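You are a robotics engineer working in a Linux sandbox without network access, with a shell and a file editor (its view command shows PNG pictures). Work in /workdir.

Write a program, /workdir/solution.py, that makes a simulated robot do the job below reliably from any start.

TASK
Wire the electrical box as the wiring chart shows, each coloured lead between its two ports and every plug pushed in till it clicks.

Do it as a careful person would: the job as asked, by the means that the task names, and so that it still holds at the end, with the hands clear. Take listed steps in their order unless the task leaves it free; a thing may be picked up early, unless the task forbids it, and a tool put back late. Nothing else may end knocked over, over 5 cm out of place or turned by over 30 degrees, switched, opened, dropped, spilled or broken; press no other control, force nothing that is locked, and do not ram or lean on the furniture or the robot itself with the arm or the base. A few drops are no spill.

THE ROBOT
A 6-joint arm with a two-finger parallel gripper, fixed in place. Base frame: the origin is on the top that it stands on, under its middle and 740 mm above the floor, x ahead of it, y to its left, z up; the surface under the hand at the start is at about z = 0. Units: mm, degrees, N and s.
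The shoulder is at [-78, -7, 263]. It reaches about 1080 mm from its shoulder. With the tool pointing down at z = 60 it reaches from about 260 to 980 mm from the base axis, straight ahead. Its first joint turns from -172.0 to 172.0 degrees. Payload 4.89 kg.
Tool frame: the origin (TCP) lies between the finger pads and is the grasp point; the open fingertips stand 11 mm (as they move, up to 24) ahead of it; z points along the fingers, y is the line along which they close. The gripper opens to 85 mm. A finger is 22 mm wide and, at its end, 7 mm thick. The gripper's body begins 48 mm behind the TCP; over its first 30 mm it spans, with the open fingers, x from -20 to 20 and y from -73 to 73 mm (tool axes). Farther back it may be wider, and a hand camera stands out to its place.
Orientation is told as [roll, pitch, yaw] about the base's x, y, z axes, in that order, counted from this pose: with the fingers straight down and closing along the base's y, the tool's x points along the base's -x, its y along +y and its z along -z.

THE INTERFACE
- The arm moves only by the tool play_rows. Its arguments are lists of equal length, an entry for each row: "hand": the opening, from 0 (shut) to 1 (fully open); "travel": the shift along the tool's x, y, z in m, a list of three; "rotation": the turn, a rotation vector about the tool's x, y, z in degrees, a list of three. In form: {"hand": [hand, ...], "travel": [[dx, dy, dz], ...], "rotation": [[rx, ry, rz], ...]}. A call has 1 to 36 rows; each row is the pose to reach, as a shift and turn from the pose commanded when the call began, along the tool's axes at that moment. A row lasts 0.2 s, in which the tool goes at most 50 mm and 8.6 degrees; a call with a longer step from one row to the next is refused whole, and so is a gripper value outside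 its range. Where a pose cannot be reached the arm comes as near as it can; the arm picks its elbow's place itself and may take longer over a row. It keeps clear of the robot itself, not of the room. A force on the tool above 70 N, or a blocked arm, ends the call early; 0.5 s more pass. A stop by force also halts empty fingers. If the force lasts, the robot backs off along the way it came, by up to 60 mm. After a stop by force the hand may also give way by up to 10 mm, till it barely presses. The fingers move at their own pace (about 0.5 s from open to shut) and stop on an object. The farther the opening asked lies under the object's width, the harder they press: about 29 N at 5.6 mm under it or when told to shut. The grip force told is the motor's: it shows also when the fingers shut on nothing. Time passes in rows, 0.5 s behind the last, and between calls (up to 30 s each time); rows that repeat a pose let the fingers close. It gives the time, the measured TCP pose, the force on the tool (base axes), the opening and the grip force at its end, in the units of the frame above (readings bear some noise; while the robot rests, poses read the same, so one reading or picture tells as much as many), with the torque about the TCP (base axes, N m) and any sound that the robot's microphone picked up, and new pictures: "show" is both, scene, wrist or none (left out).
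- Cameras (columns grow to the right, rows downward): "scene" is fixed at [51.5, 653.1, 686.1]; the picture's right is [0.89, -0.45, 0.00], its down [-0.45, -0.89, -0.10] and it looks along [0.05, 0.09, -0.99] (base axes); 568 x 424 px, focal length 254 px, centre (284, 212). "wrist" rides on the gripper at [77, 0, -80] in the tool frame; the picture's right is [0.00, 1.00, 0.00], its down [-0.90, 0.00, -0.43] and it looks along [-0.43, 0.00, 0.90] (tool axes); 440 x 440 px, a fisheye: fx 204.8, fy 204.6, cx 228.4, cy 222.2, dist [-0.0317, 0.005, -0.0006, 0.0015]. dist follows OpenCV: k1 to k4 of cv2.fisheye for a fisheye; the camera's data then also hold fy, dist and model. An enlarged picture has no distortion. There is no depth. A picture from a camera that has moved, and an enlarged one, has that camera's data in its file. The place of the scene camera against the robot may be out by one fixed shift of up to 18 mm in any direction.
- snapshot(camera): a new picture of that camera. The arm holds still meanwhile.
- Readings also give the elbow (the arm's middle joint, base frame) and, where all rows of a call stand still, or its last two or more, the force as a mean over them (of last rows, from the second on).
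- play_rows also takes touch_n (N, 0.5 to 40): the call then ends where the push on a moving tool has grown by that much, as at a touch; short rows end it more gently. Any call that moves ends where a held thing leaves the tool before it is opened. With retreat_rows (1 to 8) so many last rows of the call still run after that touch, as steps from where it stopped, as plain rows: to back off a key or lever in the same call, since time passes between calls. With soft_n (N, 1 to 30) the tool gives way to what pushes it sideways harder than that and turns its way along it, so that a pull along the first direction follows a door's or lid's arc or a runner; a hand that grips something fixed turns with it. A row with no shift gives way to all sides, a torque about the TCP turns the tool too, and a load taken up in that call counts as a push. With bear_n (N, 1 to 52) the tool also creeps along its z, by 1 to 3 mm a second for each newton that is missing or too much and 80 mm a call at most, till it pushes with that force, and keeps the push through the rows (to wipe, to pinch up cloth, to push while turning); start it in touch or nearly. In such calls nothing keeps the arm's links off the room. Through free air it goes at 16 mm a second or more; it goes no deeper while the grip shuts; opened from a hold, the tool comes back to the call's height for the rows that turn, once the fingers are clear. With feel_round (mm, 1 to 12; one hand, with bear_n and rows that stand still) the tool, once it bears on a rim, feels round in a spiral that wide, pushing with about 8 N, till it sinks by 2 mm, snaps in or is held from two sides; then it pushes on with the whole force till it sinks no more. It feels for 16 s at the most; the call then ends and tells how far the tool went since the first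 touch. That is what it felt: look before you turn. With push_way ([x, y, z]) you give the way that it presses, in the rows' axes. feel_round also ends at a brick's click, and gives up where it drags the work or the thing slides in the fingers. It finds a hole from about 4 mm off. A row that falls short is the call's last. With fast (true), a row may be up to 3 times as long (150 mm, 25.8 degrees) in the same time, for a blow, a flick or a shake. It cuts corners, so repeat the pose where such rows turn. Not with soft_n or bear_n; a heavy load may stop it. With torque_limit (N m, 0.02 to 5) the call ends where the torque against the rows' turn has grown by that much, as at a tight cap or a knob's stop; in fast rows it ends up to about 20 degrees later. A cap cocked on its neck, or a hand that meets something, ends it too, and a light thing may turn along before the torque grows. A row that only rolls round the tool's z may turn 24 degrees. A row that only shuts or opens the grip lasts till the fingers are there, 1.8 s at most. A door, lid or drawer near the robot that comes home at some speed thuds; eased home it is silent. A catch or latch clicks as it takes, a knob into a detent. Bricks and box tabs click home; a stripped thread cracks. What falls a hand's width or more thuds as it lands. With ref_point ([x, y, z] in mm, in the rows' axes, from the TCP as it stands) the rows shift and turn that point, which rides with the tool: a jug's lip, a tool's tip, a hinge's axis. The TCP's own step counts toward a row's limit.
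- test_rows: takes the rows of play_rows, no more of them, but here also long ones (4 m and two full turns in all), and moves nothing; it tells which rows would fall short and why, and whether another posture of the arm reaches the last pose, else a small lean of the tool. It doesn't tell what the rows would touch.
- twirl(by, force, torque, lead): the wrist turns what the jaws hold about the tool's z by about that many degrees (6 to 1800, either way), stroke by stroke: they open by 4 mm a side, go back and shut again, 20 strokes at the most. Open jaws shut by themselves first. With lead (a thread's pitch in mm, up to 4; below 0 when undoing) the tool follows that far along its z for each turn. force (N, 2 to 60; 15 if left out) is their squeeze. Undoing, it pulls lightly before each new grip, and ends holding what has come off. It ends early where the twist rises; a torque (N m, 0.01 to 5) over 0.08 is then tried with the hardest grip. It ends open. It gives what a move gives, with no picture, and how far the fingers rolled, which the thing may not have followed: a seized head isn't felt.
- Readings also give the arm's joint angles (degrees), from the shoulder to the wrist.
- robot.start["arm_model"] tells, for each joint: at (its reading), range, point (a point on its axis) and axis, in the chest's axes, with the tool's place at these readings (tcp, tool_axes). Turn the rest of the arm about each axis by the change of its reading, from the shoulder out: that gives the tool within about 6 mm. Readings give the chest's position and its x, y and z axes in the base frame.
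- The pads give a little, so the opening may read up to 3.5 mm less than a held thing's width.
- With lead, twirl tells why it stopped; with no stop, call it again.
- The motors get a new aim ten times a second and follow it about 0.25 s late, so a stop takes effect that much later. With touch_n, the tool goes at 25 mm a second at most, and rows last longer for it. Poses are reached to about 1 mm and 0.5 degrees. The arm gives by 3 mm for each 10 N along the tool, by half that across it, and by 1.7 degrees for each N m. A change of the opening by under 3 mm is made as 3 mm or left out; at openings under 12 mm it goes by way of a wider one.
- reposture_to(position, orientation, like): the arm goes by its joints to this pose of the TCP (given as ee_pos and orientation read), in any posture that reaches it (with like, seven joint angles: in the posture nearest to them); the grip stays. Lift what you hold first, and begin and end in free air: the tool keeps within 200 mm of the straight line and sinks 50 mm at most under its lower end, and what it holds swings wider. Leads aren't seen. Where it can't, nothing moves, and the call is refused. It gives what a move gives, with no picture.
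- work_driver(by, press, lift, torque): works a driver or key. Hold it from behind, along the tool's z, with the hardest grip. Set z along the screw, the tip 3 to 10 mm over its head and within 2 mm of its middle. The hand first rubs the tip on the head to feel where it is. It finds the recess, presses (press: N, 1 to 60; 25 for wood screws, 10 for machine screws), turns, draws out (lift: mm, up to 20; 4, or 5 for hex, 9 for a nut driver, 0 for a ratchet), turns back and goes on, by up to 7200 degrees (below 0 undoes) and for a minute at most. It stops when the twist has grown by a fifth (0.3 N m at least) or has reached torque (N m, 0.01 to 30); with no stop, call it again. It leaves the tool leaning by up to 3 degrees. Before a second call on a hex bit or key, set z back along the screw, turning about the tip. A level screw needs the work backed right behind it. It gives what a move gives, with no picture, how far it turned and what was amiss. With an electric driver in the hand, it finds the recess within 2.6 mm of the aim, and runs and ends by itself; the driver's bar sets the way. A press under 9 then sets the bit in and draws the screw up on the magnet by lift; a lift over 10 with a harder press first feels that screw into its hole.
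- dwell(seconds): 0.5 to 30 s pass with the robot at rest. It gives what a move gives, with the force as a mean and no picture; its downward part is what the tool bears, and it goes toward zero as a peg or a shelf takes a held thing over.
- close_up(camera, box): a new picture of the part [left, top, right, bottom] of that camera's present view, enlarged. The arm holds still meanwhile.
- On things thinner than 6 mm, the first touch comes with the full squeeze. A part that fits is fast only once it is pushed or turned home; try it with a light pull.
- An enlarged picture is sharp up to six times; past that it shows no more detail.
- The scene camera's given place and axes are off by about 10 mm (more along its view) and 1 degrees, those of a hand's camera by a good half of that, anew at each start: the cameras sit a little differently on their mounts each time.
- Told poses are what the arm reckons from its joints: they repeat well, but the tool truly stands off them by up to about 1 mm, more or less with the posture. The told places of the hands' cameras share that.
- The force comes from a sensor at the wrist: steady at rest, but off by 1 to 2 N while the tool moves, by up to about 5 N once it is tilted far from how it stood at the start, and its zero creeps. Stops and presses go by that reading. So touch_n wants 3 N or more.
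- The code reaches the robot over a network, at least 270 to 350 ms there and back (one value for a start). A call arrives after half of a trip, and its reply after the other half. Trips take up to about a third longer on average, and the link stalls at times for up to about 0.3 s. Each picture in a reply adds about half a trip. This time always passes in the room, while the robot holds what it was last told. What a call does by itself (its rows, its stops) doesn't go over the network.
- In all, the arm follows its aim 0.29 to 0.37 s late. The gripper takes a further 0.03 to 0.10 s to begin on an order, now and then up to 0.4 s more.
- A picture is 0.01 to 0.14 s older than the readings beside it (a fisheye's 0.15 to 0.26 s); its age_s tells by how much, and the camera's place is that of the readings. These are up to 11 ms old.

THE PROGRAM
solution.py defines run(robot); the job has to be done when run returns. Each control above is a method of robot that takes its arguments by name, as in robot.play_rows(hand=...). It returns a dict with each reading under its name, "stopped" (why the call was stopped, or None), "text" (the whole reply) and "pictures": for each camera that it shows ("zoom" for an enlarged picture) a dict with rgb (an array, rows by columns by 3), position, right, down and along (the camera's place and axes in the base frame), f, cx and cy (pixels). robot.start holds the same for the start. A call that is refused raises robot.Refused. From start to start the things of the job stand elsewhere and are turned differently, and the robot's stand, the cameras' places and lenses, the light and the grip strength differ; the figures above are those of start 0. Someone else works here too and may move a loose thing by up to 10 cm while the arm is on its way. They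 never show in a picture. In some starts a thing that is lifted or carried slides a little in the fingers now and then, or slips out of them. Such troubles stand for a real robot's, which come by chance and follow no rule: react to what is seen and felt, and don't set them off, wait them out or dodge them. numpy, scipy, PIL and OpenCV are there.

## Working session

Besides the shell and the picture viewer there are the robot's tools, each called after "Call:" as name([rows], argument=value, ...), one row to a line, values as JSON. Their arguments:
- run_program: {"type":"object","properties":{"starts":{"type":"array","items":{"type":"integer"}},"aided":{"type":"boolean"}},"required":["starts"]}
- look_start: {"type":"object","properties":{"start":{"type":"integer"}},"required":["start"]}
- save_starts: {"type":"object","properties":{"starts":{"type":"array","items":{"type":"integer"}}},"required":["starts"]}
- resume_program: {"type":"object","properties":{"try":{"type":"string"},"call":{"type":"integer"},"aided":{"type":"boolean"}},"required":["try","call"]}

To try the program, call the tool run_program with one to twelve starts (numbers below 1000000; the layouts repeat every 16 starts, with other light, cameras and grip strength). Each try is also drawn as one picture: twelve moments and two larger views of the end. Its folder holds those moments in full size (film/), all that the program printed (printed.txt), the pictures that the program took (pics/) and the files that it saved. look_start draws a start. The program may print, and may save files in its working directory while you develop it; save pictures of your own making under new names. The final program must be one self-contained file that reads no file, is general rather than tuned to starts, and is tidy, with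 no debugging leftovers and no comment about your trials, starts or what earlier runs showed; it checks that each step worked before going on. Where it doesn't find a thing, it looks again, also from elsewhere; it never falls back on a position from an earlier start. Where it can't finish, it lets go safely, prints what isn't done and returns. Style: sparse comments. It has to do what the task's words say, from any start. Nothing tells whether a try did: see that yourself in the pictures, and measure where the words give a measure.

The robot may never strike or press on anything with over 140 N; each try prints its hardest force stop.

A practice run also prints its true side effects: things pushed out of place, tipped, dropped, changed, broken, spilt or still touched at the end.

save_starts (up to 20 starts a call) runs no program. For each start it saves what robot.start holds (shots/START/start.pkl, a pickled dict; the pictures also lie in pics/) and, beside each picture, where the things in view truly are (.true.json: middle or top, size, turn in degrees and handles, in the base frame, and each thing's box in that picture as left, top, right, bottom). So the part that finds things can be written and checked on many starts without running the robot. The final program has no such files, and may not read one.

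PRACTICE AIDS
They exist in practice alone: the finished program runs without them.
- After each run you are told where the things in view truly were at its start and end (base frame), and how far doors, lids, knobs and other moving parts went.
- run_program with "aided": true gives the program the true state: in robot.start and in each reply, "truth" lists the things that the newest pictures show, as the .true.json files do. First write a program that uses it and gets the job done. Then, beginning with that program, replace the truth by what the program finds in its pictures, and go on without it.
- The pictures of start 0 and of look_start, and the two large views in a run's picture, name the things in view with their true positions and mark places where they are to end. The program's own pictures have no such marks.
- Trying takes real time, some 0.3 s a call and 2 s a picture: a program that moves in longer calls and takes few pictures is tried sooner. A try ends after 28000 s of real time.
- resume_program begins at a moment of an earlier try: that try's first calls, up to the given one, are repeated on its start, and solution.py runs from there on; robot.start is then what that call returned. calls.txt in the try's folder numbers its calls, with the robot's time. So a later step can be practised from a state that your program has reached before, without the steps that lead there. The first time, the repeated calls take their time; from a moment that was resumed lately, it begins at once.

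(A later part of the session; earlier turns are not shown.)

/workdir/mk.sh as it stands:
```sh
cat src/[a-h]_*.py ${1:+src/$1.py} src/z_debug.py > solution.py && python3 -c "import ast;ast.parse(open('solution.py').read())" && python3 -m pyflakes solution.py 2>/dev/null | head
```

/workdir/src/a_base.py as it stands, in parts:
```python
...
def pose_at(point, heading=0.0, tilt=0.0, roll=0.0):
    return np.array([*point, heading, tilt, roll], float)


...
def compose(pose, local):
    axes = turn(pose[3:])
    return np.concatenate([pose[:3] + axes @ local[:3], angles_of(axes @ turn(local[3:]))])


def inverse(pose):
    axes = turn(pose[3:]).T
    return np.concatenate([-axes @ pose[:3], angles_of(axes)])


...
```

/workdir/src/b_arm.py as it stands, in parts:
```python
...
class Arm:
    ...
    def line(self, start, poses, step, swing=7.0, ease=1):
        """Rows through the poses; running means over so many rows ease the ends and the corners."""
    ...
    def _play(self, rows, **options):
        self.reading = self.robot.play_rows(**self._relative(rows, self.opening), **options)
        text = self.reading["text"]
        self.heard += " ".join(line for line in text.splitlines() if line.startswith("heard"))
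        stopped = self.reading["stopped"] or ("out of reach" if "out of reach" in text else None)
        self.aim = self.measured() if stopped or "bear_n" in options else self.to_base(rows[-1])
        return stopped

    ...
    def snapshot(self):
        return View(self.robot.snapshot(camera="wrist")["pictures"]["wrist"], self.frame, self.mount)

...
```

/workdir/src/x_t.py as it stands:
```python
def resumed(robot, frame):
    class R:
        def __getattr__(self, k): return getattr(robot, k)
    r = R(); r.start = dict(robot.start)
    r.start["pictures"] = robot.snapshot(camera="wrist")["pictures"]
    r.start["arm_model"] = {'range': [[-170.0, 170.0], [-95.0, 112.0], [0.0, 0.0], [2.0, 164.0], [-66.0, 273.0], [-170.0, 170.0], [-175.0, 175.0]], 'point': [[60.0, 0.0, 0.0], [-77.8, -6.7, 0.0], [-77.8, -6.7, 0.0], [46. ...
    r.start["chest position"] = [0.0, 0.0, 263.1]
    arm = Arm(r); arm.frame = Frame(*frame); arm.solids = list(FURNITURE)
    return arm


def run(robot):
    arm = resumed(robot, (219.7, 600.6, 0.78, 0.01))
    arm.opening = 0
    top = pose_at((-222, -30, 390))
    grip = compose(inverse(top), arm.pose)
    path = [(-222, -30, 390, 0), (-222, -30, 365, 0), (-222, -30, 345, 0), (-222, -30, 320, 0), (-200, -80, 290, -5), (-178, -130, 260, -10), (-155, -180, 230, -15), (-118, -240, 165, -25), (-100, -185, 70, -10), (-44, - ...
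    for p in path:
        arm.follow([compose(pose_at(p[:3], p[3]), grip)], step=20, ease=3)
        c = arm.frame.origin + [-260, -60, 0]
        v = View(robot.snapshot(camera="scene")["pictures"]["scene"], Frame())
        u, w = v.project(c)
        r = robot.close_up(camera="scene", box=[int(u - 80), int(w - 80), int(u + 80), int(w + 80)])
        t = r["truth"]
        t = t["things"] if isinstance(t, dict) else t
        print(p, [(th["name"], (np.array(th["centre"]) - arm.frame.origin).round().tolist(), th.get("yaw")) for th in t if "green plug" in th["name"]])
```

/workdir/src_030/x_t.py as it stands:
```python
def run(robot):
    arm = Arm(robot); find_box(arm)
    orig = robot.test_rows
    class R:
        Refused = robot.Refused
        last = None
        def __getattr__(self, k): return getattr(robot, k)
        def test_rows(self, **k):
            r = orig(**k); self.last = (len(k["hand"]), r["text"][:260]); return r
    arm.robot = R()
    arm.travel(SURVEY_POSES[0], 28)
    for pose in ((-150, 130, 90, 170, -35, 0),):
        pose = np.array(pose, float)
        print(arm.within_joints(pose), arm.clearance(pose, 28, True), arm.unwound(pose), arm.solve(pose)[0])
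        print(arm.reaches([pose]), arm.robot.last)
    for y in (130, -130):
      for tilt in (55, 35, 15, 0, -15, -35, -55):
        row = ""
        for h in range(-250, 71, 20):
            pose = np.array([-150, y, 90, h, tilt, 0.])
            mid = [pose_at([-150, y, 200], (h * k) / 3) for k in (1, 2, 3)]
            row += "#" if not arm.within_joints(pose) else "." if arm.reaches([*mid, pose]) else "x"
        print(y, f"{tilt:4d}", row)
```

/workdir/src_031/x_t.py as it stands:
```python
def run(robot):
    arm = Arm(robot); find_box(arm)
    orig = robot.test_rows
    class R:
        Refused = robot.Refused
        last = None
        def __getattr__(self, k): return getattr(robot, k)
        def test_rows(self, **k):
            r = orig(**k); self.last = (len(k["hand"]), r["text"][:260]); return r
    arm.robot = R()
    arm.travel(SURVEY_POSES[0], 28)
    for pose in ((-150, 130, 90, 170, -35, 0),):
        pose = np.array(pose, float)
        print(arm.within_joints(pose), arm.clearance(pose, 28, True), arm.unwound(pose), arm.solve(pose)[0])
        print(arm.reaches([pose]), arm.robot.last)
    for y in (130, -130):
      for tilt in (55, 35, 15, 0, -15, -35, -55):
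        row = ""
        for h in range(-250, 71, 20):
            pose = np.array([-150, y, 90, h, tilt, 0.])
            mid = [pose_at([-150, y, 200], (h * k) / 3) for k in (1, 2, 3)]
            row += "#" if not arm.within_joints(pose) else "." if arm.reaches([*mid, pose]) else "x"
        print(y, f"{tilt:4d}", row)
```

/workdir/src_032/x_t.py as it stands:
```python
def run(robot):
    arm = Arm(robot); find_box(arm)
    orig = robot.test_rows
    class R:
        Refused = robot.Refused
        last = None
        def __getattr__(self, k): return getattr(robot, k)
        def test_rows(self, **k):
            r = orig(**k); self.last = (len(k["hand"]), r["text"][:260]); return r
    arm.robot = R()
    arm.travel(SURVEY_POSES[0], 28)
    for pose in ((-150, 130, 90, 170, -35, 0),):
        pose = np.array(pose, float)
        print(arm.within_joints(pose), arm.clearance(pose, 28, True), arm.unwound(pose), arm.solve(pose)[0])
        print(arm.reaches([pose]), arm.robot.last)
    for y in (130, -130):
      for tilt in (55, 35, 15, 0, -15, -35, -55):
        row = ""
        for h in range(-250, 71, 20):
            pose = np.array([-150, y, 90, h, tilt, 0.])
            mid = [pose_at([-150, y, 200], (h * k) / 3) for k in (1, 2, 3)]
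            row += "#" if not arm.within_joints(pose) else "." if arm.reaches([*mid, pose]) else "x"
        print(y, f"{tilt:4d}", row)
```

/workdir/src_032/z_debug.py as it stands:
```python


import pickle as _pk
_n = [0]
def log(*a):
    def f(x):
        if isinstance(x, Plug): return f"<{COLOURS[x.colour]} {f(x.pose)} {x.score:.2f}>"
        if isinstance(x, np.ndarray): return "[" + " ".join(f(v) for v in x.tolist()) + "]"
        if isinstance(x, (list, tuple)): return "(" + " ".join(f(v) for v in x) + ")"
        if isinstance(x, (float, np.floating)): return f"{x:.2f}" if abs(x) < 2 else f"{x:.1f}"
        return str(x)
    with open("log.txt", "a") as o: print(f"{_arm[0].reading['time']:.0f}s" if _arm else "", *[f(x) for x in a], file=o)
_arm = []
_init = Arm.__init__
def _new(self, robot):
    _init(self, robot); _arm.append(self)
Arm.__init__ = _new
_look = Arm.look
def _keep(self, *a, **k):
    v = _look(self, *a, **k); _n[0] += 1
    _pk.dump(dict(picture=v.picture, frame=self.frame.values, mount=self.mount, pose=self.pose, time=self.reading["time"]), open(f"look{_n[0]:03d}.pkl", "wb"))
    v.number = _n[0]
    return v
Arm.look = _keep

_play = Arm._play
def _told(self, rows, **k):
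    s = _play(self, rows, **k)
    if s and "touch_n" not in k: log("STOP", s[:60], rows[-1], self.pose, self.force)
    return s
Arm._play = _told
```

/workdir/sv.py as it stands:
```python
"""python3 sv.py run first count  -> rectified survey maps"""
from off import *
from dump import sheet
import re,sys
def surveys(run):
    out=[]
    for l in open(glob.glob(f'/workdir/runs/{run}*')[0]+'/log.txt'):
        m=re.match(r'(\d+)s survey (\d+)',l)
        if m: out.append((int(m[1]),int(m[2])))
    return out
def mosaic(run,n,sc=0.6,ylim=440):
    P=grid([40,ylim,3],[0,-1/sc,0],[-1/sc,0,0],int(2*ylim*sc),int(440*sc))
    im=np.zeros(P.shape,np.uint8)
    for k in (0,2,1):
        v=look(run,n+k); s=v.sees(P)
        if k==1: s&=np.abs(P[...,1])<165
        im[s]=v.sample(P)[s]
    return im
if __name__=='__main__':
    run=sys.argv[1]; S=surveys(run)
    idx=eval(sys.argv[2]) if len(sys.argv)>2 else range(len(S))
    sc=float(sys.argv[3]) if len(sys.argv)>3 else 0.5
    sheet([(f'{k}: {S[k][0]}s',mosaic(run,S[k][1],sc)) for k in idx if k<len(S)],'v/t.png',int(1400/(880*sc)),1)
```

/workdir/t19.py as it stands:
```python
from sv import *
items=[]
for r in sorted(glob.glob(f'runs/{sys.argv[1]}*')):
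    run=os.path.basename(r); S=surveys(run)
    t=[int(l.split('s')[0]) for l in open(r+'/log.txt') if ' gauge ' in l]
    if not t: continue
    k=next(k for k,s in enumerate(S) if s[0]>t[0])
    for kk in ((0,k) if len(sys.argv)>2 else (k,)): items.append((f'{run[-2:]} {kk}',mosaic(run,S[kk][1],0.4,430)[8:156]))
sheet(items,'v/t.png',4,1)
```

Call:
run_program(starts=[112,113,114,115,116,117,118,119,120,125,126,127])

```text
start 112: the program ran to its end; ended at 789 s after 480 calls; force stops 0; side effects: none; picture: runs/038_start112/film.png
truly, at the start (base frame, mm): green lead middle [96.0, 807.0, 3.0]; green plug middle [192.0, 818.0, 7.0], turned -82.0 degrees; green plug middle [199.0, 766.0, 7.0], turned -82.0 degrees; red lead middle [-41.0, 712.0, 3.0]; red plug middle [39.0, 783.0, 7.0], turned -62.0 degrees; red plug middle [63.0, 737.0, 7.0], turned -62.0 degrees; orange lead middle [72.0, 682.0, 3.0]; orange plug middle [174.0, 715.0, 7.0], turned -86.0 degrees; orange plug middle [178.0, 663.0, 7.0], turned -86.0 degrees; yellow lead middle [83.0, 548.0, 3.0]; yellow plug middle [189.0, 553.0, 7.0], turned -102.0 degrees; yellow plug middle [179.0, 502.0, 7.0], turned -102.0 degrees; blue lead middle [32.0, 446.0, 3.0]; blue plug middle [139.0, 457.0, 7.0], turned -98.0 degrees; blue plug middle [131.0, 406.0, 7.0], turned -98.0 degrees; white lead middle [-32.0, 356.0, 3.0]
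truly, at the end (base frame, mm): green lead middle [121.0, 510.0, 50.0]; green plug middle [209.0, 440.0, 40.0], turned -90.0 degrees; green plug middle [209.0, 562.0, 106.0], turned -90.0 degrees; red lead middle [114.0, 732.0, 53.0]; red plug middle [209.0, 790.0, 106.0], turned -90.0 degrees; red plug middle [209.0, 696.0, 40.0], turned -90.0 degrees; orange lead middle [122.0, 445.0, 47.0]; orange plug middle [209.0, 410.0, 106.0], turned -90.0 degrees; orange plug middle [209.0, 504.0, 40.0], turned -90.0 degrees; yellow lead middle [111.0, 704.0, 63.0]; yellow plug middle [209.0, 760.0, 40.0], turned -90.0 degrees; yellow plug middle [209.0, 638.0, 106.0], turned -90.0 degrees; blue lead middle [114.0, 631.0, 67.0]; blue plug middle [209.0, 714.0, 106.0], turned -90.0 degrees; blue plug middle [209.0, 568.0, 40.0], turned -90.0 degrees; white lead middle [129.0, 564.0, 56.0]
All six leads are plugged in as the chart shows.

start 113: the program ran to its end; ended at 923 s after 549 calls; force stops 0; side effects: none; picture: runs/038_start113/film.png
truly, at the start (base frame, mm): green lead middle [350.0, -298.0, 3.0]; green plug middle [299.0, -204.0, 7.0], turned 15.0 degrees; green plug middle [349.0, -191.0, 7.0], turned 15.0 degrees; red lead middle [502.0, -349.0, 3.0]; red plug middle [419.0, -281.0, 7.0], turned 37.0 degrees; red plug middle [461.0, -250.0, 7.0], turned 37.0 degrees; orange lead middle [583.0, -235.0, 3.0]; orange plug middle [559.0, -131.0, 7.0], turned -1.0 degrees; orange plug middle [611.0, -132.0, 7.0], turned -1.0 degrees; yellow lead middle [711.0, -193.0, 3.0]; yellow plug middle [728.0, -128.0, 7.0], turned 15.0 degrees; yellow plug middle [778.0, -115.0, 7.0], turned 15.0 degrees; blue lead middle [769.0, -300.0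, 3.0]; blue plug middle [738.0, -197.0, 7.0], turned 3.0 degrees; blue plug middle [790.0, -194.0, 7.0], turned 3.0 degrees; white lead middle [879.0, -341.0, 3.0]
truly, at the end (base frame, mm): green lead middle [681.0, -178.0, 47.0]; green plug middle [760.0, -91.0, 40.0], turned 0.0 degrees; green plug middle [638.0, -91.0, 106.0], turned 0.0 degrees; red lead middle [445.0, -181.0, 54.0]; red plug middle [504.0, -91.0, 40.0], turned 0.0 degrees; red plug middle [410.0, -91.0, 106.0], turned 0.0 degrees; orange lead middle [753.0, -185.0, 46.0]; orange plug middle [696.0, -91.0, 40.0], turned 0.0 degrees; orange plug middle [790.0, -91.0, 106.0], turned 0.0 degrees; yellow lead middle [473.0, -176.0, 68.0]; yellow plug middle [440.0, -91.0, 40.0], turned 0.0 degrees; yellow plug middle [562.0, -91.0, 106.0], turned 0.0 degrees; blue lead middle [548.0, -174.0, 50.0]; blue plug middle [632.0, -91.0, 40.0], turned 0.0 degrees; blue plug middle [486.0, -91.0, 106.0], turned 0.0 degrees; white lead middle [654.0, -183.0, 54.0]
All six leads are plugged in as the chart shows.

start 114: the program ran to its end; ended at 1343 s after 899 calls; force stops 0; side effects: none; picture: runs/038_start114/film.png
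truly, at the start (base frame, mm): green lead middle [941.0, -114.0, 3.0]; green plug middle [997.0, -206.0, 7.0], turned -163.0 degrees; green plug middle [947.0, -221.0, 7.0], turned -163.0 degrees; red lead middle [839.0, -72.0, 3.0]; red plug middle [896.0, -162.0, 7.0], turned -162.0 degrees; red plug middle [847.0, -178.0, 7.0], turned -162.0 degrees; orange lead middle [745.0, -70.0, 3.0]; orange plug middle [791.0, -167.0, 7.0], turned -168.0 degrees; orange plug middle [740.0, -177.0, 7.0], turned -168.0 degrees; yellow lead middle [567.0, -74.0, 3.0]; yellow plug middle [593.0, -178.0, 7.0], turned 180.0 degrees; yellow plug middle [541.0, -178.0, 7.0], turned 180.0 degrees; blue lead middle [321.0, -71.0, 3.0]; blue plug middle [354.0, -173.0, 7.0], turned -176.0 degrees; blue plug middle [302.0, -177.0, 7.0], turned -176.0 degrees; white lead middle [233.0, -126.0, 3.0]
truly, at the end (base frame, mm): green lead middle [516.0, -118.0, 44.0]; green plug middle [562.0, -209.0, 106.0], turned 180.0 degrees; green plug middle [440.0, -209.0, 40.0], turned -180.0 degrees; red lead middle [741.0, -109.0, 60.0]; red plug middle [790.0, -209.0, 106.0], turned -180.0 degrees; red plug middle [696.0, -209.0, 40.0], turned -180.0 degrees; orange lead middle [447.0, -119.0, 53.0]; orange plug middle [410.0, -209.0, 106.0], turned 180.0 degrees; orange plug middle [504.0, -209.0, 40.0], turned -180.0 degrees; yellow lead middle [697.0, -126.0, 50.0]; yellow plug middle [638.0, -209.0, 106.0], turned 180.0 degrees; yellow plug middle [760.0, -209.0, 40.0], turned -180.0 degrees; blue lead middle [648.0, -117.0, 49.0]; blue plug middle [714.0, -209.0, 106.0], turned -180.0 degrees; blue plug middle [568.0, -209.0, 40.0], turned 180.0 degrees; white lead middle [542.0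, -133.0, 47.0]
All six leads are plugged in as the chart shows.

start 115: the program ran to its end; ended at 860 s after 504 calls; force stops 0; side effects: none; picture: runs/038_start115/film.png
truly, at the start (base frame, mm): green lead middle [913.0, -106.0, 3.0]; green plug middle [872.0, -206.0, 7.0], turned 144.0 degrees; green plug middle [830.0, -175.0, 7.0], turned 144.0 degrees; red lead middle [831.0, 21.0, 3.0]; red plug middle [811.0, -84.0, 7.0], turned 155.0 degrees; red plug middle [764.0, -62.0, 7.0], turned 155.0 degrees; orange lead middle [716.0, -39.0, 3.0]; orange plug middle [738.0, -144.0, 7.0], turned 178.0 degrees; orange plug middle [686.0, -142.0, 7.0], turned 178.0 degrees; yellow lead middle [565.0, -8.0, 3.0]; yellow plug middle [587.0, -113.0, 7.0], turned 178.0 degrees; yellow plug middle [535.0, -111.0, 7.0], turned 178.0 degrees; blue lead middle [310.0, -76.0, 3.0]; blue plug middle [392.0, -146.0, 7.0], turned -145.0 degrees; blue plug middle [349.0, -176.0, 7.0], turned -145.0 degrees; white lead middle [188.0, -131.0, 3.0]
truly, at the end (base frame, mm): green lead middle [507.0, -113.0, 52.0]; green plug middle [562.0, -209.0, 106.0], turned -180.0 degrees; green plug middle [440.0, -209.0, 40.0], turned 180.0 degrees; red lead middle [738.0, -109.0, 63.0]; red plug middle [790.0, -209.0, 106.0], turned 180.0 degrees; red plug middle [696.0, -209.0, 40.0], turned -180.0 degrees; orange lead middle [443.0, -122.0, 49.0]; orange plug middle [410.0, -209.0, 106.0], turned 180.0 degrees; orange plug middle [504.0, -209.0, 40.0], turned -180.0 degrees; yellow lead middle [697.0, -123.0, 54.0]; yellow plug middle [638.0, -209.0, 106.0], turned 180.0 degrees; yellow plug middle [760.0, -209.0, 40.0], turned -180.0 degrees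; blue lead middle [628.0, -114.0, 74.0]; blue plug middle [714.0, -209.0, 106.0], turned -180.0 degrees; blue plug middle [568.0, -209.0, 40.0], turned -180.0 degrees; white lead middle [565.0, -125.0, 61.0]
All six leads are plugged in as the chart shows.

start 116: the program ran to its end; ended at 963 s after 538 calls; force stops 0; side effects: none; picture: runs/038_start116/film.png
truly, at the start (base frame, mm): green lead middle [364.0, 85.0, 4.0]; green plug middle [306.0, 177.0, 7.0], turned 16.0 degrees; green plug middle [356.0, 191.0, 7.0], turned 16.0 degrees; red lead middle [401.0, 11.0, 3.0]; red plug middle [369.0, 113.0, 7.0], turned 3.0 degrees; red plug middle [421.0, 116.0, 7.0], turned 3.0 degrees; orange lead middle [535.0, -19.0, 3.0]; orange plug middle [496.0, 80.0, 7.0], turned 7.0 degrees; orange plug middle [548.0, 87.0, 7.0], turned 7.0 degrees; yellow lead middle [843.0, 15.0, 3.0]; yellow plug middle [805.0, 115.0, 7.0], turned 7.0 degrees; yellow plug middle [856.0, 122.0, 7.0], turned 7.0 degrees; blue lead middle [781.0, -85.0, 3.0]; blue plug middle [797.0, 22.0, 7.0], turned -22.0 degrees; blue plug middle [845.0, 2.0, 7.0], turned -22.0 degrees; white lead middle [989.0, 60.0, 3.0]
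truly, at the end (base frame, mm): green lead middle [765.0, 65.0, 79.0]; green plug middle [810.0, 159.0, 40.0], turned 0.0 degrees; green plug middle [688.0, 159.0, 106.0], turned -180.0 degrees; red lead middle [495.0, 72.0, 47.0]; red plug middle [554.0, 159.0, 40.0], turned 0.0 degrees; red plug middle [460.0, 159.0, 106.0], turned 0.0 degrees; orange lead middle [792.0, 62.0, 50.0]; orange plug middle [746.0, 159.0, 40.0], turned 0.0 degrees; orange plug middle [840.0, 159.0, 106.0], turned 0.0 degrees; yellow lead middle [555.0, 63.0, 58.0]; yellow plug middle [490.0, 159.0, 40.0], turned 0.0 degrees; yellow plug middle [612.0, 159.0, 106.0], turned 0.0 degrees; blue lead middle [601.0, 73.0, 50.0]; blue plug middle [682.0, 159.0, 40.0], turned 0.0 degrees; blue plug middle [536.0, 159.0, 106.0], turned 0.0 degrees; white lead middle [697.0, 67.0, 49.0]
All six leads are plugged in as the chart shows.

start 117: the program ran to its end; ended at 820 s after 497 calls; force stops 0; side effects: none; picture: runs/038_start117/film.png
truly, at the start (base frame, mm): green lead middle [978.0, -83.0, 3.0]; green plug middle [1014.0, -184.0, 7.0], turned -175.0 degrees; green plug middle [962.0, -189.0, 7.0], turned -175.0 degrees; red lead middle [776.0, -67.0, 3.0]; red plug middle [810.0, -143.0, 7.0], turned -145.0 degrees; red plug middle [767.0, -173.0, 7.0], turned -145.0 degrees; orange lead middle [723.0, 7.0, 3.0]; orange plug middle [760.0, -93.0, 7.0], turned -173.0 degrees; orange plug middle [709.0, -99.0, 7.0], turned -173.0 degrees; yellow lead middle [571.0, 2.0, 3.0]; yellow plug middle [649.0, -71.0, 7.0], turned -147.0 degrees; yellow plug middle [605.0, -99.0, 7.0], turned -147.0 degrees; blue lead middle [427.0, 21.0, 3.0]; blue plug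 middle [477.0, -65.0, 7.0], turned -170.0 degrees; blue plug middle [428.0, -94.0, 7.0], turned -170.0 degrees; white lead middle [408.0, 20.0, 6.0]
truly, at the end (base frame, mm): green lead middle [557.0, -116.0, 47.0]; green plug middle [612.0, -209.0, 106.0], turned -180.0 degrees; green plug middle [490.0, -209.0, 40.0], turned 180.0 degrees; red lead middle [828.0, -130.0, 48.0]; red plug middle [840.0, -209.0, 106.0], turned 180.0 degrees; red plug middle [746.0, -209.0, 40.0], turned -180.0 degrees; orange lead middle [494.0, -121.0, 49.0]; orange plug middle [460.0, -209.0, 106.0], turned 180.0 degrees; orange plug middle [554.0, -209.0, 40.0], turned -180.0 degrees; yellow lead middle [734.0, -128.0, 46.0]; yellow plug middle [688.0, -209.0, 106.0], turned 180.0 degrees; yellow plug middle [810.0, -209.0, 40.0], turned -180.0 degrees; blue lead middle [698.0, -118.0, 47.0]; blue plug middle [764.0, -209.0, 106.0], turned -180.0 degrees; blue plug middle [618.0, -209.0, 40.0], turned 180.0 degrees; white lead middle [601.0, -125.0, 48.0]
All six leads are plugged in as the chart shows.

start 118: the program ran to its end; ended at 1338 s after 793 calls; force stops 0; side effects: none; picture: runs/038_start118/film.png
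truly, at the start (base frame, mm): green lead middle [309.0, 60.0, 3.0]; green plug middle [318.0, 167.0, 7.0], turned -19.0 degrees; green plug middle [367.0, 150.0, 7.0], turned -19.0 degrees; red lead middle [494.0, -37.0, 3.0]; red plug middle [425.0, 46.0, 7.0], turned 26.0 degrees; red plug middle [472.0, 68.0, 7.0], turned 26.0 degrees; orange lead middle [582.0, 17.0, 3.0]; orange plug middle [592.0, 123.0, 7.0], turned -19.0 degrees; orange plug middle [641.0, 106.0, 7.0], turned -19.0 degrees; yellow lead middle [741.0, -22.0, 3.0]; yellow plug middle [704.0, 78.0, 7.0], turned 6.0 degrees; yellow plug middle [755.0, 84.0, 7.0], turned 6.0 degrees; blue lead middle [889.0, -39.0, 3.0]; blue plug middle [825.0, 47.0, 7.0], turned 23.0 degrees; blue plug middle [873.0, 67.0, 7.0], turned 23.0 degrees; white lead middle [888.0, 58.0, 4.0]
truly, at the end (base frame, mm): green lead middle [746.0, 79.0, 49.0]; green plug middle [810.0, 159.0, 40.0], turned 0.0 degrees; green plug middle [688.0, 159.0, 106.0], turned 0.0 degrees; red lead middle [495.0, 72.0, 48.0]; red plug middle [554.0, 159.0, 40.0], turned 0.0 degrees; red plug middle [460.0, 159.0, 106.0], turned 0.0 degrees; orange lead middle [792.0, 60.0, 58.0]; orange plug middle [746.0, 159.0, 40.0], turned 0.0 degrees; orange plug middle [840.0, 159.0, 106.0], turned 0.0 degrees; yellow lead middle [555.0, 71.0, 46.0]; yellow plug middle [612.0, 159.0, 106.0], turned 0.0 degrees; yellow plug middle [490.0, 159.0, 40.0], turned 0.0 degrees; blue lead middle [602.0, 81.0, 49.0]; blue plug middle [682.0, 159.0, 40.0], turned 0.0 degrees; blue plug middle [536.0, 159.0, 106.0], turned 0.0 degrees; white lead middle [702.0, 91.0, 47.0]
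All six leads are plugged in as the chart shows.

start 119: the program ran to its end; ended at 738 s after 438 calls; force stops 0; side effects: none; picture: runs/038_start119/film.png
truly, at the start (base frame, mm): green lead middle [-71.0, 869.0, 3.0]; green plug middle [21.0, 925.0, 7.0], turned -73.0 degrees; green plug middle [36.0, 875.0, 7.0], turned -73.0 degrees; red lead middle [84.0, 722.0, 11.0]; red plug middle [188.0, 712.0, 7.0], turned -108.0 degrees; red plug middle [172.0, 663.0, 7.0], turned -108.0 degrees; orange lead middle [0.0, 746.0, 3.0]; orange plug middle [107.0, 749.0, 7.0], turned -103.0 degrees; orange plug middle [96.0, 698.0, 7.0], turned -103.0 degrees; yellow lead middle [50.0, 474.0, 3.0]; yellow plug middle [128.0, 547.0, 7.0], turned -61.0 degrees; yellow plug middle [154.0, 501.0, 7.0], turned -61.0 degrees; blue lead middle [-52.0, 400.0, 3.0]; blue plug middle [27.0, 473.0, 7.0], turned -61.0 degrees; blue plug middle [52.0, 428.0, 7.0], turned -61.0 degrees; white lead middle [-4.0, 322.0, 3.0]
truly, at the end (base frame, mm): green lead middle [113.0, 507.0, 53.0]; green plug middle [209.0, 562.0, 106.0], turned -90.0 degrees; green plug middle [209.0, 440.0, 40.0], turned -90.0 degrees; red lead middle [109.0, 747.0, 63.0]; red plug middle [209.0, 790.0, 106.0], turned -90.0 degrees; red plug middle [209.0, 696.0, 40.0], turned -90.0 degrees; orange lead middle [122.0, 443.0, 47.0]; orange plug middle [209.0, 410.0, 106.0], turned -90.0 degrees; orange plug middle [209.0, 504.0, 40.0], turned -90.0 degrees; yellow lead middle [111.0, 698.0, 59.0]; yellow plug middle [209.0, 760.0, 40.0], turned -90.0 degrees; yellow plug middle [209.0, 638.0, 106.0], turned -90.0 degrees; blue lead middle [116.0, 627.0, 69.0]; blue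 plug middle [209.0, 714.0, 106.0], turned -90.0 degrees; blue plug middle [209.0, 568.0, 40.0], turned -90.0 degrees; white lead middle [125.0, 564.0, 59.0]
All six leads are plugged in as the chart shows.

start 120: the program ran to its end; ended at 842 s after 491 calls; force stops 0; side effects: none; picture: runs/038_start120/film.png
truly, at the start (base frame, mm): green lead middle [53.0, 857.0, 3.0]; green plug middle [147.0, 909.0, 7.0], turned -76.0 degrees; green plug middle [160.0, 858.0, 7.0], turned -76.0 degrees; red lead middle [-19.0, 781.0, 3.0]; red plug middle [88.0, 797.0, 7.0], turned -96.0 degrees; red plug middle [82.0, 745.0, 7.0], turned -96.0 degrees; orange lead middle [89.0, 573.0, 3.0]; orange plug middle [195.0, 566.0, 7.0], turned -106.0 degrees; orange plug middle [181.0, 516.0, 7.0], turned -106.0 degrees; yellow lead middle [101.0, 448.0, 4.0]; yellow plug middle [195.0, 435.0, 7.0], turned -115.0 degrees; yellow plug middle [173.0, 387.0, 7.0], turned -115.0 degrees; blue lead middle [-41.0, 523.0, 3.0]; blue plug middle [66.0, 536.0, 7.0], turned -97.0 degrees; blue plug middle [60.0, 485.0, 7.0], turned -97.0 degrees; white lead middle [-83.0, 395.0, 3.0]
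truly, at the end (base frame, mm): green lead middle [116.0, 510.0, 45.0]; green plug middle [209.0, 562.0, 106.0], turned -90.0 degrees; green plug middle [209.0, 440.0, 40.0], turned -90.0 degrees; red lead middle [113.0, 752.0, 48.0]; red plug middle [209.0, 790.0, 106.0], turned -90.0 degrees; red plug middle [209.0, 696.0, 40.0], turned -90.0 degrees; orange lead middle [121.0, 446.0, 47.0]; orange plug middle [209.0, 410.0, 106.0], turned -90.0 degrees; orange plug middle [209.0, 504.0, 40.0], turned -90.0 degrees; yellow lead middle [130.0, 696.0, 54.0]; yellow plug middle [209.0, 638.0, 106.0], turned -90.0 degrees; yellow plug middle [209.0, 760.0, 40.0], turned -90.0 degrees; blue lead middle [114.0, 630.0, 74.0]; blue plug middle [209.0, 714.0, 106.0], turned -90.0 degrees; blue plug middle [209.0, 568.0, 40.0], turned -90.0 degrees; white lead middle [124.0, 567.0, 63.0]
All six leads are plugged in as the chart shows.

start 125: the program ran to its end; ended at 877 s after 545 calls; force stops 0; side effects: none; picture: runs/038_start125/film.png
truly, at the start (base frame, mm): green lead middle [-8.0, 888.0, 3.0]; green plug middle [93.0, 925.0, 7.0], turned -84.0 degrees; green plug middle [98.0, 874.0, 7.0], turned -84.0 degrees; red lead middle [77.0, 725.0, 3.0]; red plug middle [184.0, 722.0, 7.0], turned -106.0 degrees; red plug middle [170.0, 672.0, 7.0], turned -106.0 degrees; orange lead middle [74.0, 583.0, 4.0]; orange plug middle [178.0, 591.0, 7.0], turned -95.0 degrees; orange plug middle [173.0, 539.0, 7.0], turned -95.0 degrees; yellow lead middle [-21.0, 607.0, 3.0]; yellow plug middle [83.0, 583.0, 7.0], turned -117.0 degrees; yellow plug middle [59.0, 537.0, 7.0], turned -117.0 degrees; blue lead middle [-2.0, 451.0, 3.0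]; blue plug middle [104.0, 472.0, 7.0], turned -92.0 degrees; blue plug middle [102.0, 420.0, 7.0], turned -92.0 degrees; white lead middle [37.0, 297.0, 3.0]
truly, at the end (base frame, mm): green lead middle [116.0, 508.0, 47.0]; green plug middle [209.0, 562.0, 106.0], turned -90.0 degrees; green plug middle [209.0, 440.0, 40.0], turned -90.0 degrees; red lead middle [110.0, 737.0, 61.0]; red plug middle [209.0, 790.0, 106.0], turned -90.0 degrees; red plug middle [209.0, 696.0, 40.0], turned -90.0 degrees; orange lead middle [119.0, 450.0, 53.0]; orange plug middle [209.0, 410.0, 106.0], turned -90.0 degrees; orange plug middle [209.0, 504.0, 40.0], turned -90.0 degrees; yellow lead middle [125.0, 695.0, 50.0]; yellow plug middle [209.0, 638.0, 106.0], turned -90.0 degrees; yellow plug middle [209.0, 760.0, 40.0], turned -90.0 degrees; blue lead middle [116.0, 647.0, 51.0]; blue plug middle [209.0, 714.0, 106.0], turned -90.0 degrees; blue plug middle [209.0, 568.0, 40.0], turned -90.0 degrees; white lead middle [125.0, 551.0, 50.0]
All six leads are plugged in as the chart shows.

start 126: the program ran to its end; ended at 848 s after 524 calls; force stops 0; side effects: none; picture: runs/038_start126/film.png
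truly, at the start (base frame, mm): green lead middle [455.0, -178.0, 3.0]; green plug middle [456.0, -70.0, 7.0], turned -15.0 degrees; green plug middle [507.0, -84.0, 7.0], turned -15.0 degrees; red lead middle [450.0, -286.0, 4.0]; red plug middle [457.0, -179.0, 7.0], turned -18.0 degrees; red plug middle [507.0, -196.0, 7.0], turned -18.0 degrees; orange lead middle [669.0, -171.0, 4.0]; orange plug middle [617.0, -77.0, 7.0], turned 16.0 degrees; orange plug middle [667.0, -64.0, 7.0], turned 16.0 degrees; yellow lead middle [750.0, -170.0, 9.0]; yellow plug middle [761.0, -67.0, 7.0], turned -18.0 degrees; yellow plug middle [811.0, -83.0, 7.0], turned -18.0 degrees; blue lead middle [695.0, -242.0, 3.0]; blue plug middle [725.0, -139.0, 7.0], turned -31.0 degrees; blue plug middle [771.0, -165.0, 7.0], turned -30.0 degrees; white lead middle [1004.0, -246.0, 3.0]
truly, at the end (base frame, mm): green lead middle [736.0, -125.0, 47.0]; green plug middle [810.0, -41.0, 40.0], turned 0.0 degrees; green plug middle [688.0, -41.0, 106.0], turned 0.0 degrees; red lead middle [498.0, -135.0, 45.0]; red plug middle [460.0, -41.0, 106.0], turned 0.0 degrees; red plug middle [554.0, -41.0, 40.0], turned 0.0 degrees; orange lead middle [801.0, -137.0, 51.0]; orange plug middle [746.0, -41.0, 40.0], turned 0.0 degrees; orange plug middle [840.0, -41.0, 106.0], turned 0.0 degrees; yellow lead middle [552.0, -132.0, 49.0]; yellow plug middle [490.0, -41.0, 40.0], turned 0.0 degrees; yellow plug middle [612.0, -41.0, 106.0], turned 0.0 degrees; blue lead middle [618.0, -125.0, 58.0]; blue plug middle [682.0, -41.0, 40.0], turned 0.0 degrees; blue plug middle [536.0, -41.0, 106.0], turned 0.0 degrees; white lead middle [681.0, -137.0, 70.0]
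All six leads are plugged in as the chart shows.

start 127: the program ran to its end; ended at 998 s after 617 calls; force stops 0; side effects: none; picture: runs/038_start127/film.png
truly, at the start (base frame, mm): green lead middle [327.0, -223.0, 3.0]; green plug middle [245.0, -154.0, 7.0], turned 37.0 degrees; green plug middle [287.0, -123.0, 7.0], turned 37.0 degrees; red lead middle [424.0, -315.0, 3.0]; red plug middle [379.0, -218.0, 7.0], turned 11.0 degrees; red plug middle [430.0, -208.0, 7.0], turned 11.0 degrees; orange lead middle [545.0, -245.0, 3.0]; orange plug middle [488.0, -155.0, 7.0], turned 21.0 degrees; orange plug middle [536.0, -138.0, 7.0], turned 17.0 degrees; yellow lead middle [625.0, -282.0, 3.0]; yellow plug middle [615.0, -179.0, 7.0], turned -9.0 degrees; yellow plug middle [661.0, -180.0, 7.0], turned -11.0 degrees; blue lead middle [815.0, -279.0, 3.0]; blue plug middle [771.0, -180.0, 7.0], turned 13.0 degrees; blue plug middle [821.0, -172.0, 7.0], turned 10.0 degrees; white lead middle [945.0, -311.0, 3.0]
truly, at the end (base frame, mm): green lead middle [696.0, -177.0, 52.0]; green plug middle [760.0, -91.0, 40.0], turned 0.0 degrees; green plug middle [638.0, -91.0, 106.0], turned 0.0 degrees; red lead middle [444.0, -178.0, 49.0]; red plug middle [504.0, -91.0, 40.0], turned 0.0 degrees; red plug middle [410.0, -91.0, 106.0], turned 0.0 degrees; orange lead middle [738.0, -191.0, 64.0]; orange plug middle [696.0, -91.0, 40.0], turned 0.0 degrees; orange plug middle [790.0, -91.0, 106.0], turned 0.0 degrees; yellow lead middle [508.0, -185.0, 49.0]; yellow plug middle [440.0, -91.0, 40.0], turned 0.0 degrees; yellow plug middle [562.0, -91.0, 106.0], turned 0.0 degrees; blue lead middle [547.0, -171.0, 45.0];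 blue plug middle [632.0, -91.0, 40.0], turned 0.0 degrees; blue plug middle [486.0, -91.0, 106.0], turned 0.0 degrees; white lead middle [954.0, -306.0, 3.0]
Not done: white in 3, white in FLOW
```

```bash
cd /workdir; python3 rep.py 038; python3 t19.py 038; grep -E "white|TROUBLE" runs/038_start127/log.txt | grep -v survey | cut -c1-170 | sed -n 1,40p; grep survey runs/038_start127/log.txt | head -1 | grep -o "<white[^>]*>"
```

```text
038_start112 |0y=0|1b=3|2o=4|3r=1|4w=2|5g=5|6r=6|7w=10|8b=7|9y=8|12TUGg|13g=9|14o=11 OK
038_start113 |0b=3|1r=1|2y=0|3o=4|4w=2|5g=5|6w=10|7y finger|8y~|9y=8|12TUGg|13r=6|14g~|15o=11|16g=9|17b=7 OK
038_start114 |0r=1|1g~|2g=5|3o~|4o=4|5y=0|6b~|7b=3|8w~|9w covered|10w covered|11w covered|13w covered|16TUGw|17w~|18w=2 PROUD5|19w=10|20b~|21y~|22y~|23y=8|26TUGb|27b=7|28o~|29o=11|30g=9|31r~|32r=6 OK
038_start115 |0o=4|1r=1|2y=0|3g=5|4w~|5w=2|6b~|7b=3|8y=8|9r=6|10w=10|11b=7|12g=9|13o=11 OK
038_start116 |0b=3|1o=4|2w=2|3r=1|4g=5|5y STOPL slip|6y~|7y=0 PROUD5|8o=11|9y=8|10r=6|11w=10|12b=7|13g~|14g=9 OK
038_start117 |0o=4|1r=1|2y=0|3w=2|4b=3|5g=5|6g=9|7y=8|8b=7|9o=11|10w=10|11r~|12r~|13r=6 OK
038_start118 |0r=1|1b=3|2y=0|3o~|4o=4|5g~|6g=5|7w=2|8g=9|9w~|10o=11|11b=7|12w NOTIN~|13w~|14y=8|15w~|16w~|17r=6|18w NOTIN~|19w~|20w=10 OK
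038_start119 |0y=0|1r=1|2b=3|3o=4|4g=5|5w=2|6w=10|7g=9|8o=11|9r=6|10b=7|11y=8 OK
038_start120 |0r=1|1y=0|2b=3|3w=2|4g=5|5o~|6o=4|7g=9|8o=11|9r=6|10w=10|11b=7|12y~|13y=8 OK
038_start125 |0r=1|1o=4|2y=0|3w~|4w=2|5b=3|6g=5|7y=8|8g=9|9b=7|10w~|11w=10|12o~|13r=6|14o=11 OK
038_start126 |0r=1|1g=5|2y=0|3b=3|4o=4|5w~|6w=2|7o=11|8b=7|9g=9|10w=10|13TUGy|14y=8|15r=6 PROUD11 OK
038_start127 |0o=4|1r=1|2y=0|3b=3|4g=5 nohold|8w covered nohold nohold nohold nohold nohold|24w covered|25w covered|26w covered|27w finger|28w covered|29g=9|30b=7|31o=11|32y=8|33r=6 FAIL
64s costs ((red 10.9 0 ) (orange 0.48 0 ) (yellow 0.88 0 ) (green 13.2 1 ) (blue 13.4 0 ) (white 8.0 0 ))
129s costs ((red 0.91 0 ) (yellow 11.2 0 ) (green 15.7 1 ) (blue 13.0 0 ) (white 5.1 0 ))
196s costs ((yellow 0.74 0 ) (green 10.7 0 ) (blue 13.0 0 ) (white 5.1 0 ))
273s costs ((green 10.7 0 ) (blue 0.48 0 ) (white 2.6 0 ))
338s costs ((green 1.22 0 ) (white 9.5 0 tug))
440s costs ((white 9.5 0 tug))
450s costs ((white 9.5 0 tug))
456s TROUBLE no part of the cord can be taken
465s costs ((white 11.7 0 ))
465s next <white [-134.0 -322.8 7.0 3.4 0.00 0.00] 0.93> 2
472s examine 69 <white [-133.5 -323.2 7.0 4.1 0.00 0.00] 1.01> <white [-124.0 -343.7 7.0 18.3 0.00 0.00] 1.00>
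472s TROUBLE other leads lie on the plug
485s costs ((white 13.3 0 tug))
495s costs ((white 13.3 0 tug))
501s TROUBLE no part of the cord can be taken
511s costs ((white 16.7 0 tug))
521s costs ((white 16.7 0 tug))
527s TROUBLE no part of the cord can be taken
537s costs ((white 20.1 0 tug))
547s costs ((white 20.1 0 tug))
554s TROUBLE no part of the cord can be taken
564s costs ((white 23.5 0 tug))
574s costs ((white 23.5 0 tug))
580s TROUBLE no part of the cord can be taken
590s costs ((white 26.9 0 tug))
600s costs ((white 26.9 0 tug))
606s TROUBLE no part of the cord can be taken
616s costs ((white 16.5 0 ))
616s next <white [-134.0 -322.9 7.0 3.8 0.00 0.00] 0.92> 2
623s examine 140 <white [-124.1 -343.6 7.0 18.2 0.00 0.00] 1.01> <white [-133.3 -323.1 7.0 3.8 0.00 0.00] 1.00>
623s TROUBLE other leads lie on the plug
635s costs ((white 12.7 0 ))
635s next <white [-124.7 -344.4 7.0 19.4 0.00 0.00] 0.85> 2
642s examine 146 <white [-133.3 -323.2 7.0 3.9 0.00 0.00] 1.03> <white [-123.9 -343.6 7.0 18.1 0.00 0.00] 1.00>
642s TROUBLE other leads lie on the plug
655s costs ((white 16.1 0 ))
655s next <white [-124.3 -344.7 7.0 21.3 0.00 0.00] 0.85> 2
662s examine 152 <white [-133.7 -323.2 7.0 3.9 0.00 0.00] 1.01> <white [-124.3 -343.6 7.0 18.0 0.00 0.00] 0.99>
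662s TROUBLE other leads lie on the plug
675s costs ((white 22.0 0 ))
<white [-148.6 -289.0 7.0 21.8 0.00 0.00] 1.00>
<white [-129.5 -324.3 7.0 21.7 0.00 0.00] 0.99>
```

View /workdir/v/t.png

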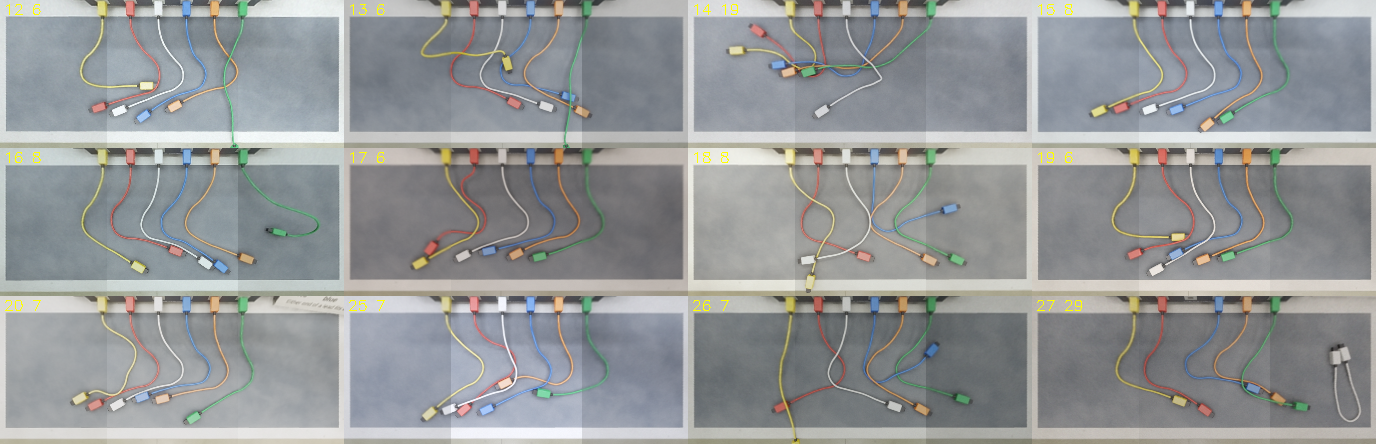

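```bash
cd /workdir && grep -E "CAL|carry|next <green" runs/038_start112/log.txt | sed -n '1p;7,8p'; t=$(grep carry runs/038_start112/log.txt | sed -n 6p | cut -ds -f1); awk -v t=$t '$2>t-1 && $2<t+26' runs/038_start112/calls.txt; python3 - <<'EOF'
s=open('src/x_t.py').read()
i=s.index('def run(robot):')
open('src/x_t.py','w').write(s[:i]+'''def run(robot):
    arm = resumed(robot, (219.7, 600.6, 0.78, 0.01))
    arm.opening = 0
    top = pose_at((-213, -30, 390))
    grip = compose(inverse(top), arm.pose)
    down = [(-209, -38, 324, 0), (-152, -182, 230, -15), (-116, -245, 165, -25), (-100, -185, 70, -10), (-44, -160, 47.5, 0)]
    rows = arm.line(arm.pose, [compose(pose_at(p[:3], p[3]), grip) for p in down], 25, ease=5)
    def tell():
        t = robot.snapshot(camera="scene")["truth"]
        t = t["things"] if isinstance(t, dict) else t
        print([((np.array(th["centre"]) - arm.frame.origin).round().tolist(), th.get("yaw")) for th in t if "green" in th["name"]])
    tell()
    for a, b in ((0, 12), (12, 15), (15, 18), (18, 21), (21, 36)):
        arm._play(rows[a:b])
        tell()
''')
EOF
sh mk.sh x_t
```

```text
40s CAL [219.6 599.8 0.38 0.08] [-2.5 4.2 -0.89 -0.29 -0.03 0.34] 0.18
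361s next <green [-32.5 216.5 7.0 9.2 0.00 0.00] 1.07> 5
377s carry [-90.0 217.0 280.0 7.3] [-90.0 217.0 390.0 7.3] [-213.0 -30.0 390.0 0.00] [-209.0 -38.0 324.0 0.00] [-152.0 -182.0 230.0 -15.0] [-116.0 -245.0 165.0 -25.0] [-100.0 -185.0 70.0 -10.0] [-44.0 -160.0 47.5 0.00]
223 376.8 s play_rows
224 377.1 s test_rows
225 378.8 s play_rows
226 381.9 s play_rows
227 385.8 s play_rows
228 390.9 s play_rows
229 397.6 s play_rows
230 399.1 s play_rows
231 399.5 s close_up
232 401.2 s play_rows
233 401.6 s close_up
```

Call:
resume_program(try="038_start112", call=228, aided=true)

```text
start 112: the program ran to its end; ended at 405 s after 12 calls; force stops 0; side effects: eb green lead a is still touched; picture: runs/039_start112/film.png
truly, at the start (base frame, mm): green lead middle [96.0, 807.0, 3.0]; green plug middle [192.0, 818.0, 7.0], turned -82.0 degrees; green plug middle [199.0, 766.0, 7.0], turned -82.0 degrees; red lead middle [-41.0, 712.0, 3.0]; red plug middle [39.0, 783.0, 7.0], turned -62.0 degrees; red plug middle [63.0, 737.0, 7.0], turned -62.0 degrees; orange lead middle [72.0, 682.0, 3.0]; orange plug middle [174.0, 715.0, 7.0], turned -86.0 degrees; orange plug middle [178.0, 663.0, 7.0], turned -86.0 degrees; yellow lead middle [83.0, 548.0, 3.0]; yellow plug middle [189.0, 553.0, 7.0], turned -102.0 degrees; yellow plug middle [179.0, 502.0, 7.0], turned -102.0 degrees; blue lead middle [32.0, 446.0, 3.0]; blue plug middle [139.0, 457.0, 7.0], turned -98.0 degrees; blue plug middle [131.0, 406.0, 7.0], turned -98.0 degrees; white lead middle [-32.0, 356.0, 3.0]
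truly, at the end (base frame, mm): green lead middle [57.0, 488.0, 23.0]; green plug middle [179.0, 441.0, 46.0], turned -90.0 degrees; green plug middle [-63.0, 565.0, 7.0], turned -155.0 degrees; red lead middle [60.0, 677.0, 16.0]; red plug middle [-29.0, 786.0, 7.0], turned 19.0 degrees; red plug middle [209.0, 696.0, 40.0], turned -90.0 degrees; orange lead middle [59.0, 496.0, 12.0]; orange plug middle [-35.0, 609.0, 7.0], turned 23.0 degrees; orange plug middle [209.0, 504.0, 40.0], turned -90.0 degrees; yellow lead middle [73.0, 777.0, 12.0]; yellow plug middle [209.0, 760.0, 40.0], turned -90.0 degrees; yellow plug middle [26.0, 658.0, 7.0], turned -179.0 degrees; blue lead middle [56.0, 566.0, 11.0]; blue plug middle [-52.0, 675.0, 7.0], turned 36.0 degrees; blue plug middle [209.0, 568.0, 40.0], turned -90.0 degrees; white lead middle [58.0, 623.0, 11.0]
[([-271.0, -18.0, 253.0], None), ([-208.0, -31.0, 389.0], -89.0), ([-277.0, -41.0, 73.0], 86.0)]
[([-249.0, -52.0, 175.0], None), ([-163.0, -145.0, 253.0], -100.0), ([-296.0, -25.0, 21.0], 104.0)]
[([-198.0, -125.0, 101.0], None), ([-138.0, -198.0, 208.0], -107.0), ([-293.0, -38.0, 8.0], 37.0)]
[([-184.0, -139.0, 65.0], None), ([-116.0, -223.0, 156.0], -110.0), ([-293.0, -38.0, 8.0], 73.0)]
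[([-174.0, -128.0, 35.0], None), ([-96.0, -205.0, 100.0], -104.0), ([-293.0, -38.0, 8.0], 139.0)]
[([-163.0, -113.0, 22.0], None), ([-41.0, -160.0, 45.0], -90.0), ([-283.0, -36.0, 6.0], -155.0)]
```

```bash
cd /workdir && python3 - <<'EOF'
s=open('src/x_t.py').read()
i=s.index('def run(robot):')
s=s[:i].replace('''    r.start["pictures"] = robot.snapshot(camera="wrist")["pictures"]
''','''    r.start["pictures"] = {"wrist": dict(rgb=np.zeros((440, 440, 3)), position=[0, 0, 0], right=[1, 0, 0], down=[0, 1, 0], along=[0, 0, 1], f=200, cx=220, cy=220)}
''')
open('src/x_t.py','w').write(s+'''def run(robot):
    arm = resumed(robot, (219.6, 599.8, 0.38, 0.08))
    arm.opening = 0
    top = pose_at((-213, -30, 390))
    grip = compose(inverse(top), arm.pose)
    down = [(-209, -38, 324, 0), (-152, -182, 230, -15), (-116, -245, 165, -25), (-100, -185, 70, -10), (-44, -160, 47.5, 0)]
    rows = arm.line(arm.pose, [compose(pose_at(p[:3], p[3]), grip) for p in down], 25, ease=5)
    def tell():
        t = robot.snapshot(camera="scene")["truth"]
        t = t["things"] if isinstance(t, dict) else t
        print([((np.array(th["centre"]) - arm.frame.origin).round().tolist(), th.get("yaw")) for th in t if "green" in th["name"]])
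    for a, b in ((0, 17), (17, 21), (21, 36)):
        arm._play(rows[a:b])
        tell()
''')
EOF
sh mk.sh x_t
```

```text
(no output)
```

Call:
resume_program(try="038_start112", call=228, aided=true)

```text
start 112: the program ran to its end; ended at 401 s after 6 calls; force stops 0; side effects: eb green lead a is still touched; picture: runs/040_start112/film.png
truly, at the start (base frame, mm): green lead middle [96.0, 807.0, 3.0]; green plug middle [192.0, 818.0, 7.0], turned -82.0 degrees; green plug middle [199.0, 766.0, 7.0], turned -82.0 degrees; red lead middle [-41.0, 712.0, 3.0]; red plug middle [39.0, 783.0, 7.0], turned -62.0 degrees; red plug middle [63.0, 737.0, 7.0], turned -62.0 degrees; orange lead middle [72.0, 682.0, 3.0]; orange plug middle [174.0, 715.0, 7.0], turned -86.0 degrees; orange plug middle [178.0, 663.0, 7.0], turned -86.0 degrees; yellow lead middle [83.0, 548.0, 3.0]; yellow plug middle [189.0, 553.0, 7.0], turned -102.0 degrees; yellow plug middle [179.0, 502.0, 7.0], turned -102.0 degrees; blue lead middle [32.0, 446.0, 3.0]; blue plug middle [139.0, 457.0, 7.0], turned -98.0 degrees; blue plug middle [131.0, 406.0, 7.0], turned -98.0 degrees; white lead middle [-32.0, 356.0, 3.0]
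truly, at the end (base frame, mm): green lead middle [70.0, 507.0, 18.0]; green plug middle [180.0, 442.0, 46.0], turned -90.0 degrees; green plug middle [-56.0, 450.0, 7.0], turned 145.0 degrees; red lead middle [60.0, 677.0, 16.0]; red plug middle [-29.0, 786.0, 7.0], turned 19.0 degrees; red plug middle [209.0, 696.0, 40.0], turned -90.0 degrees; orange lead middle [63.0, 493.0, 12.0]; orange plug middle [-32.0, 604.0, 7.0], turned 30.0 degrees; orange plug middle [209.0, 504.0, 40.0], turned -90.0 degrees; yellow lead middle [73.0, 777.0, 12.0]; yellow plug middle [209.0, 760.0, 40.0], turned -90.0 degrees; yellow plug middle [26.0, 658.0, 7.0], turned -179.0 degrees; blue lead middle [57.0, 566.0, 10.0]; blue plug middle [-52.0, 675.0, 7.0], turned 36.0 degrees; blue plug middle [209.0, 568.0, 40.0], turned -90.0 degrees; white lead middle [58.0, 623.0, 11.0]
[([-220.0, -117.0, 124.0], None), ([-122.0, -218.0, 176.0], -109.0), ([-236.0, -123.0, 12.0], 135.0)]
[([-146.0, -118.0, 42.0], None), ([-95.0, -204.0, 101.0], -104.0), ([-256.0, -138.0, 8.0], 141.0)]
[([-150.0, -93.0, 18.0], None), ([-40.0, -158.0, 46.0], -90.0), ([-276.0, -150.0, 7.0], 145.0)]
```

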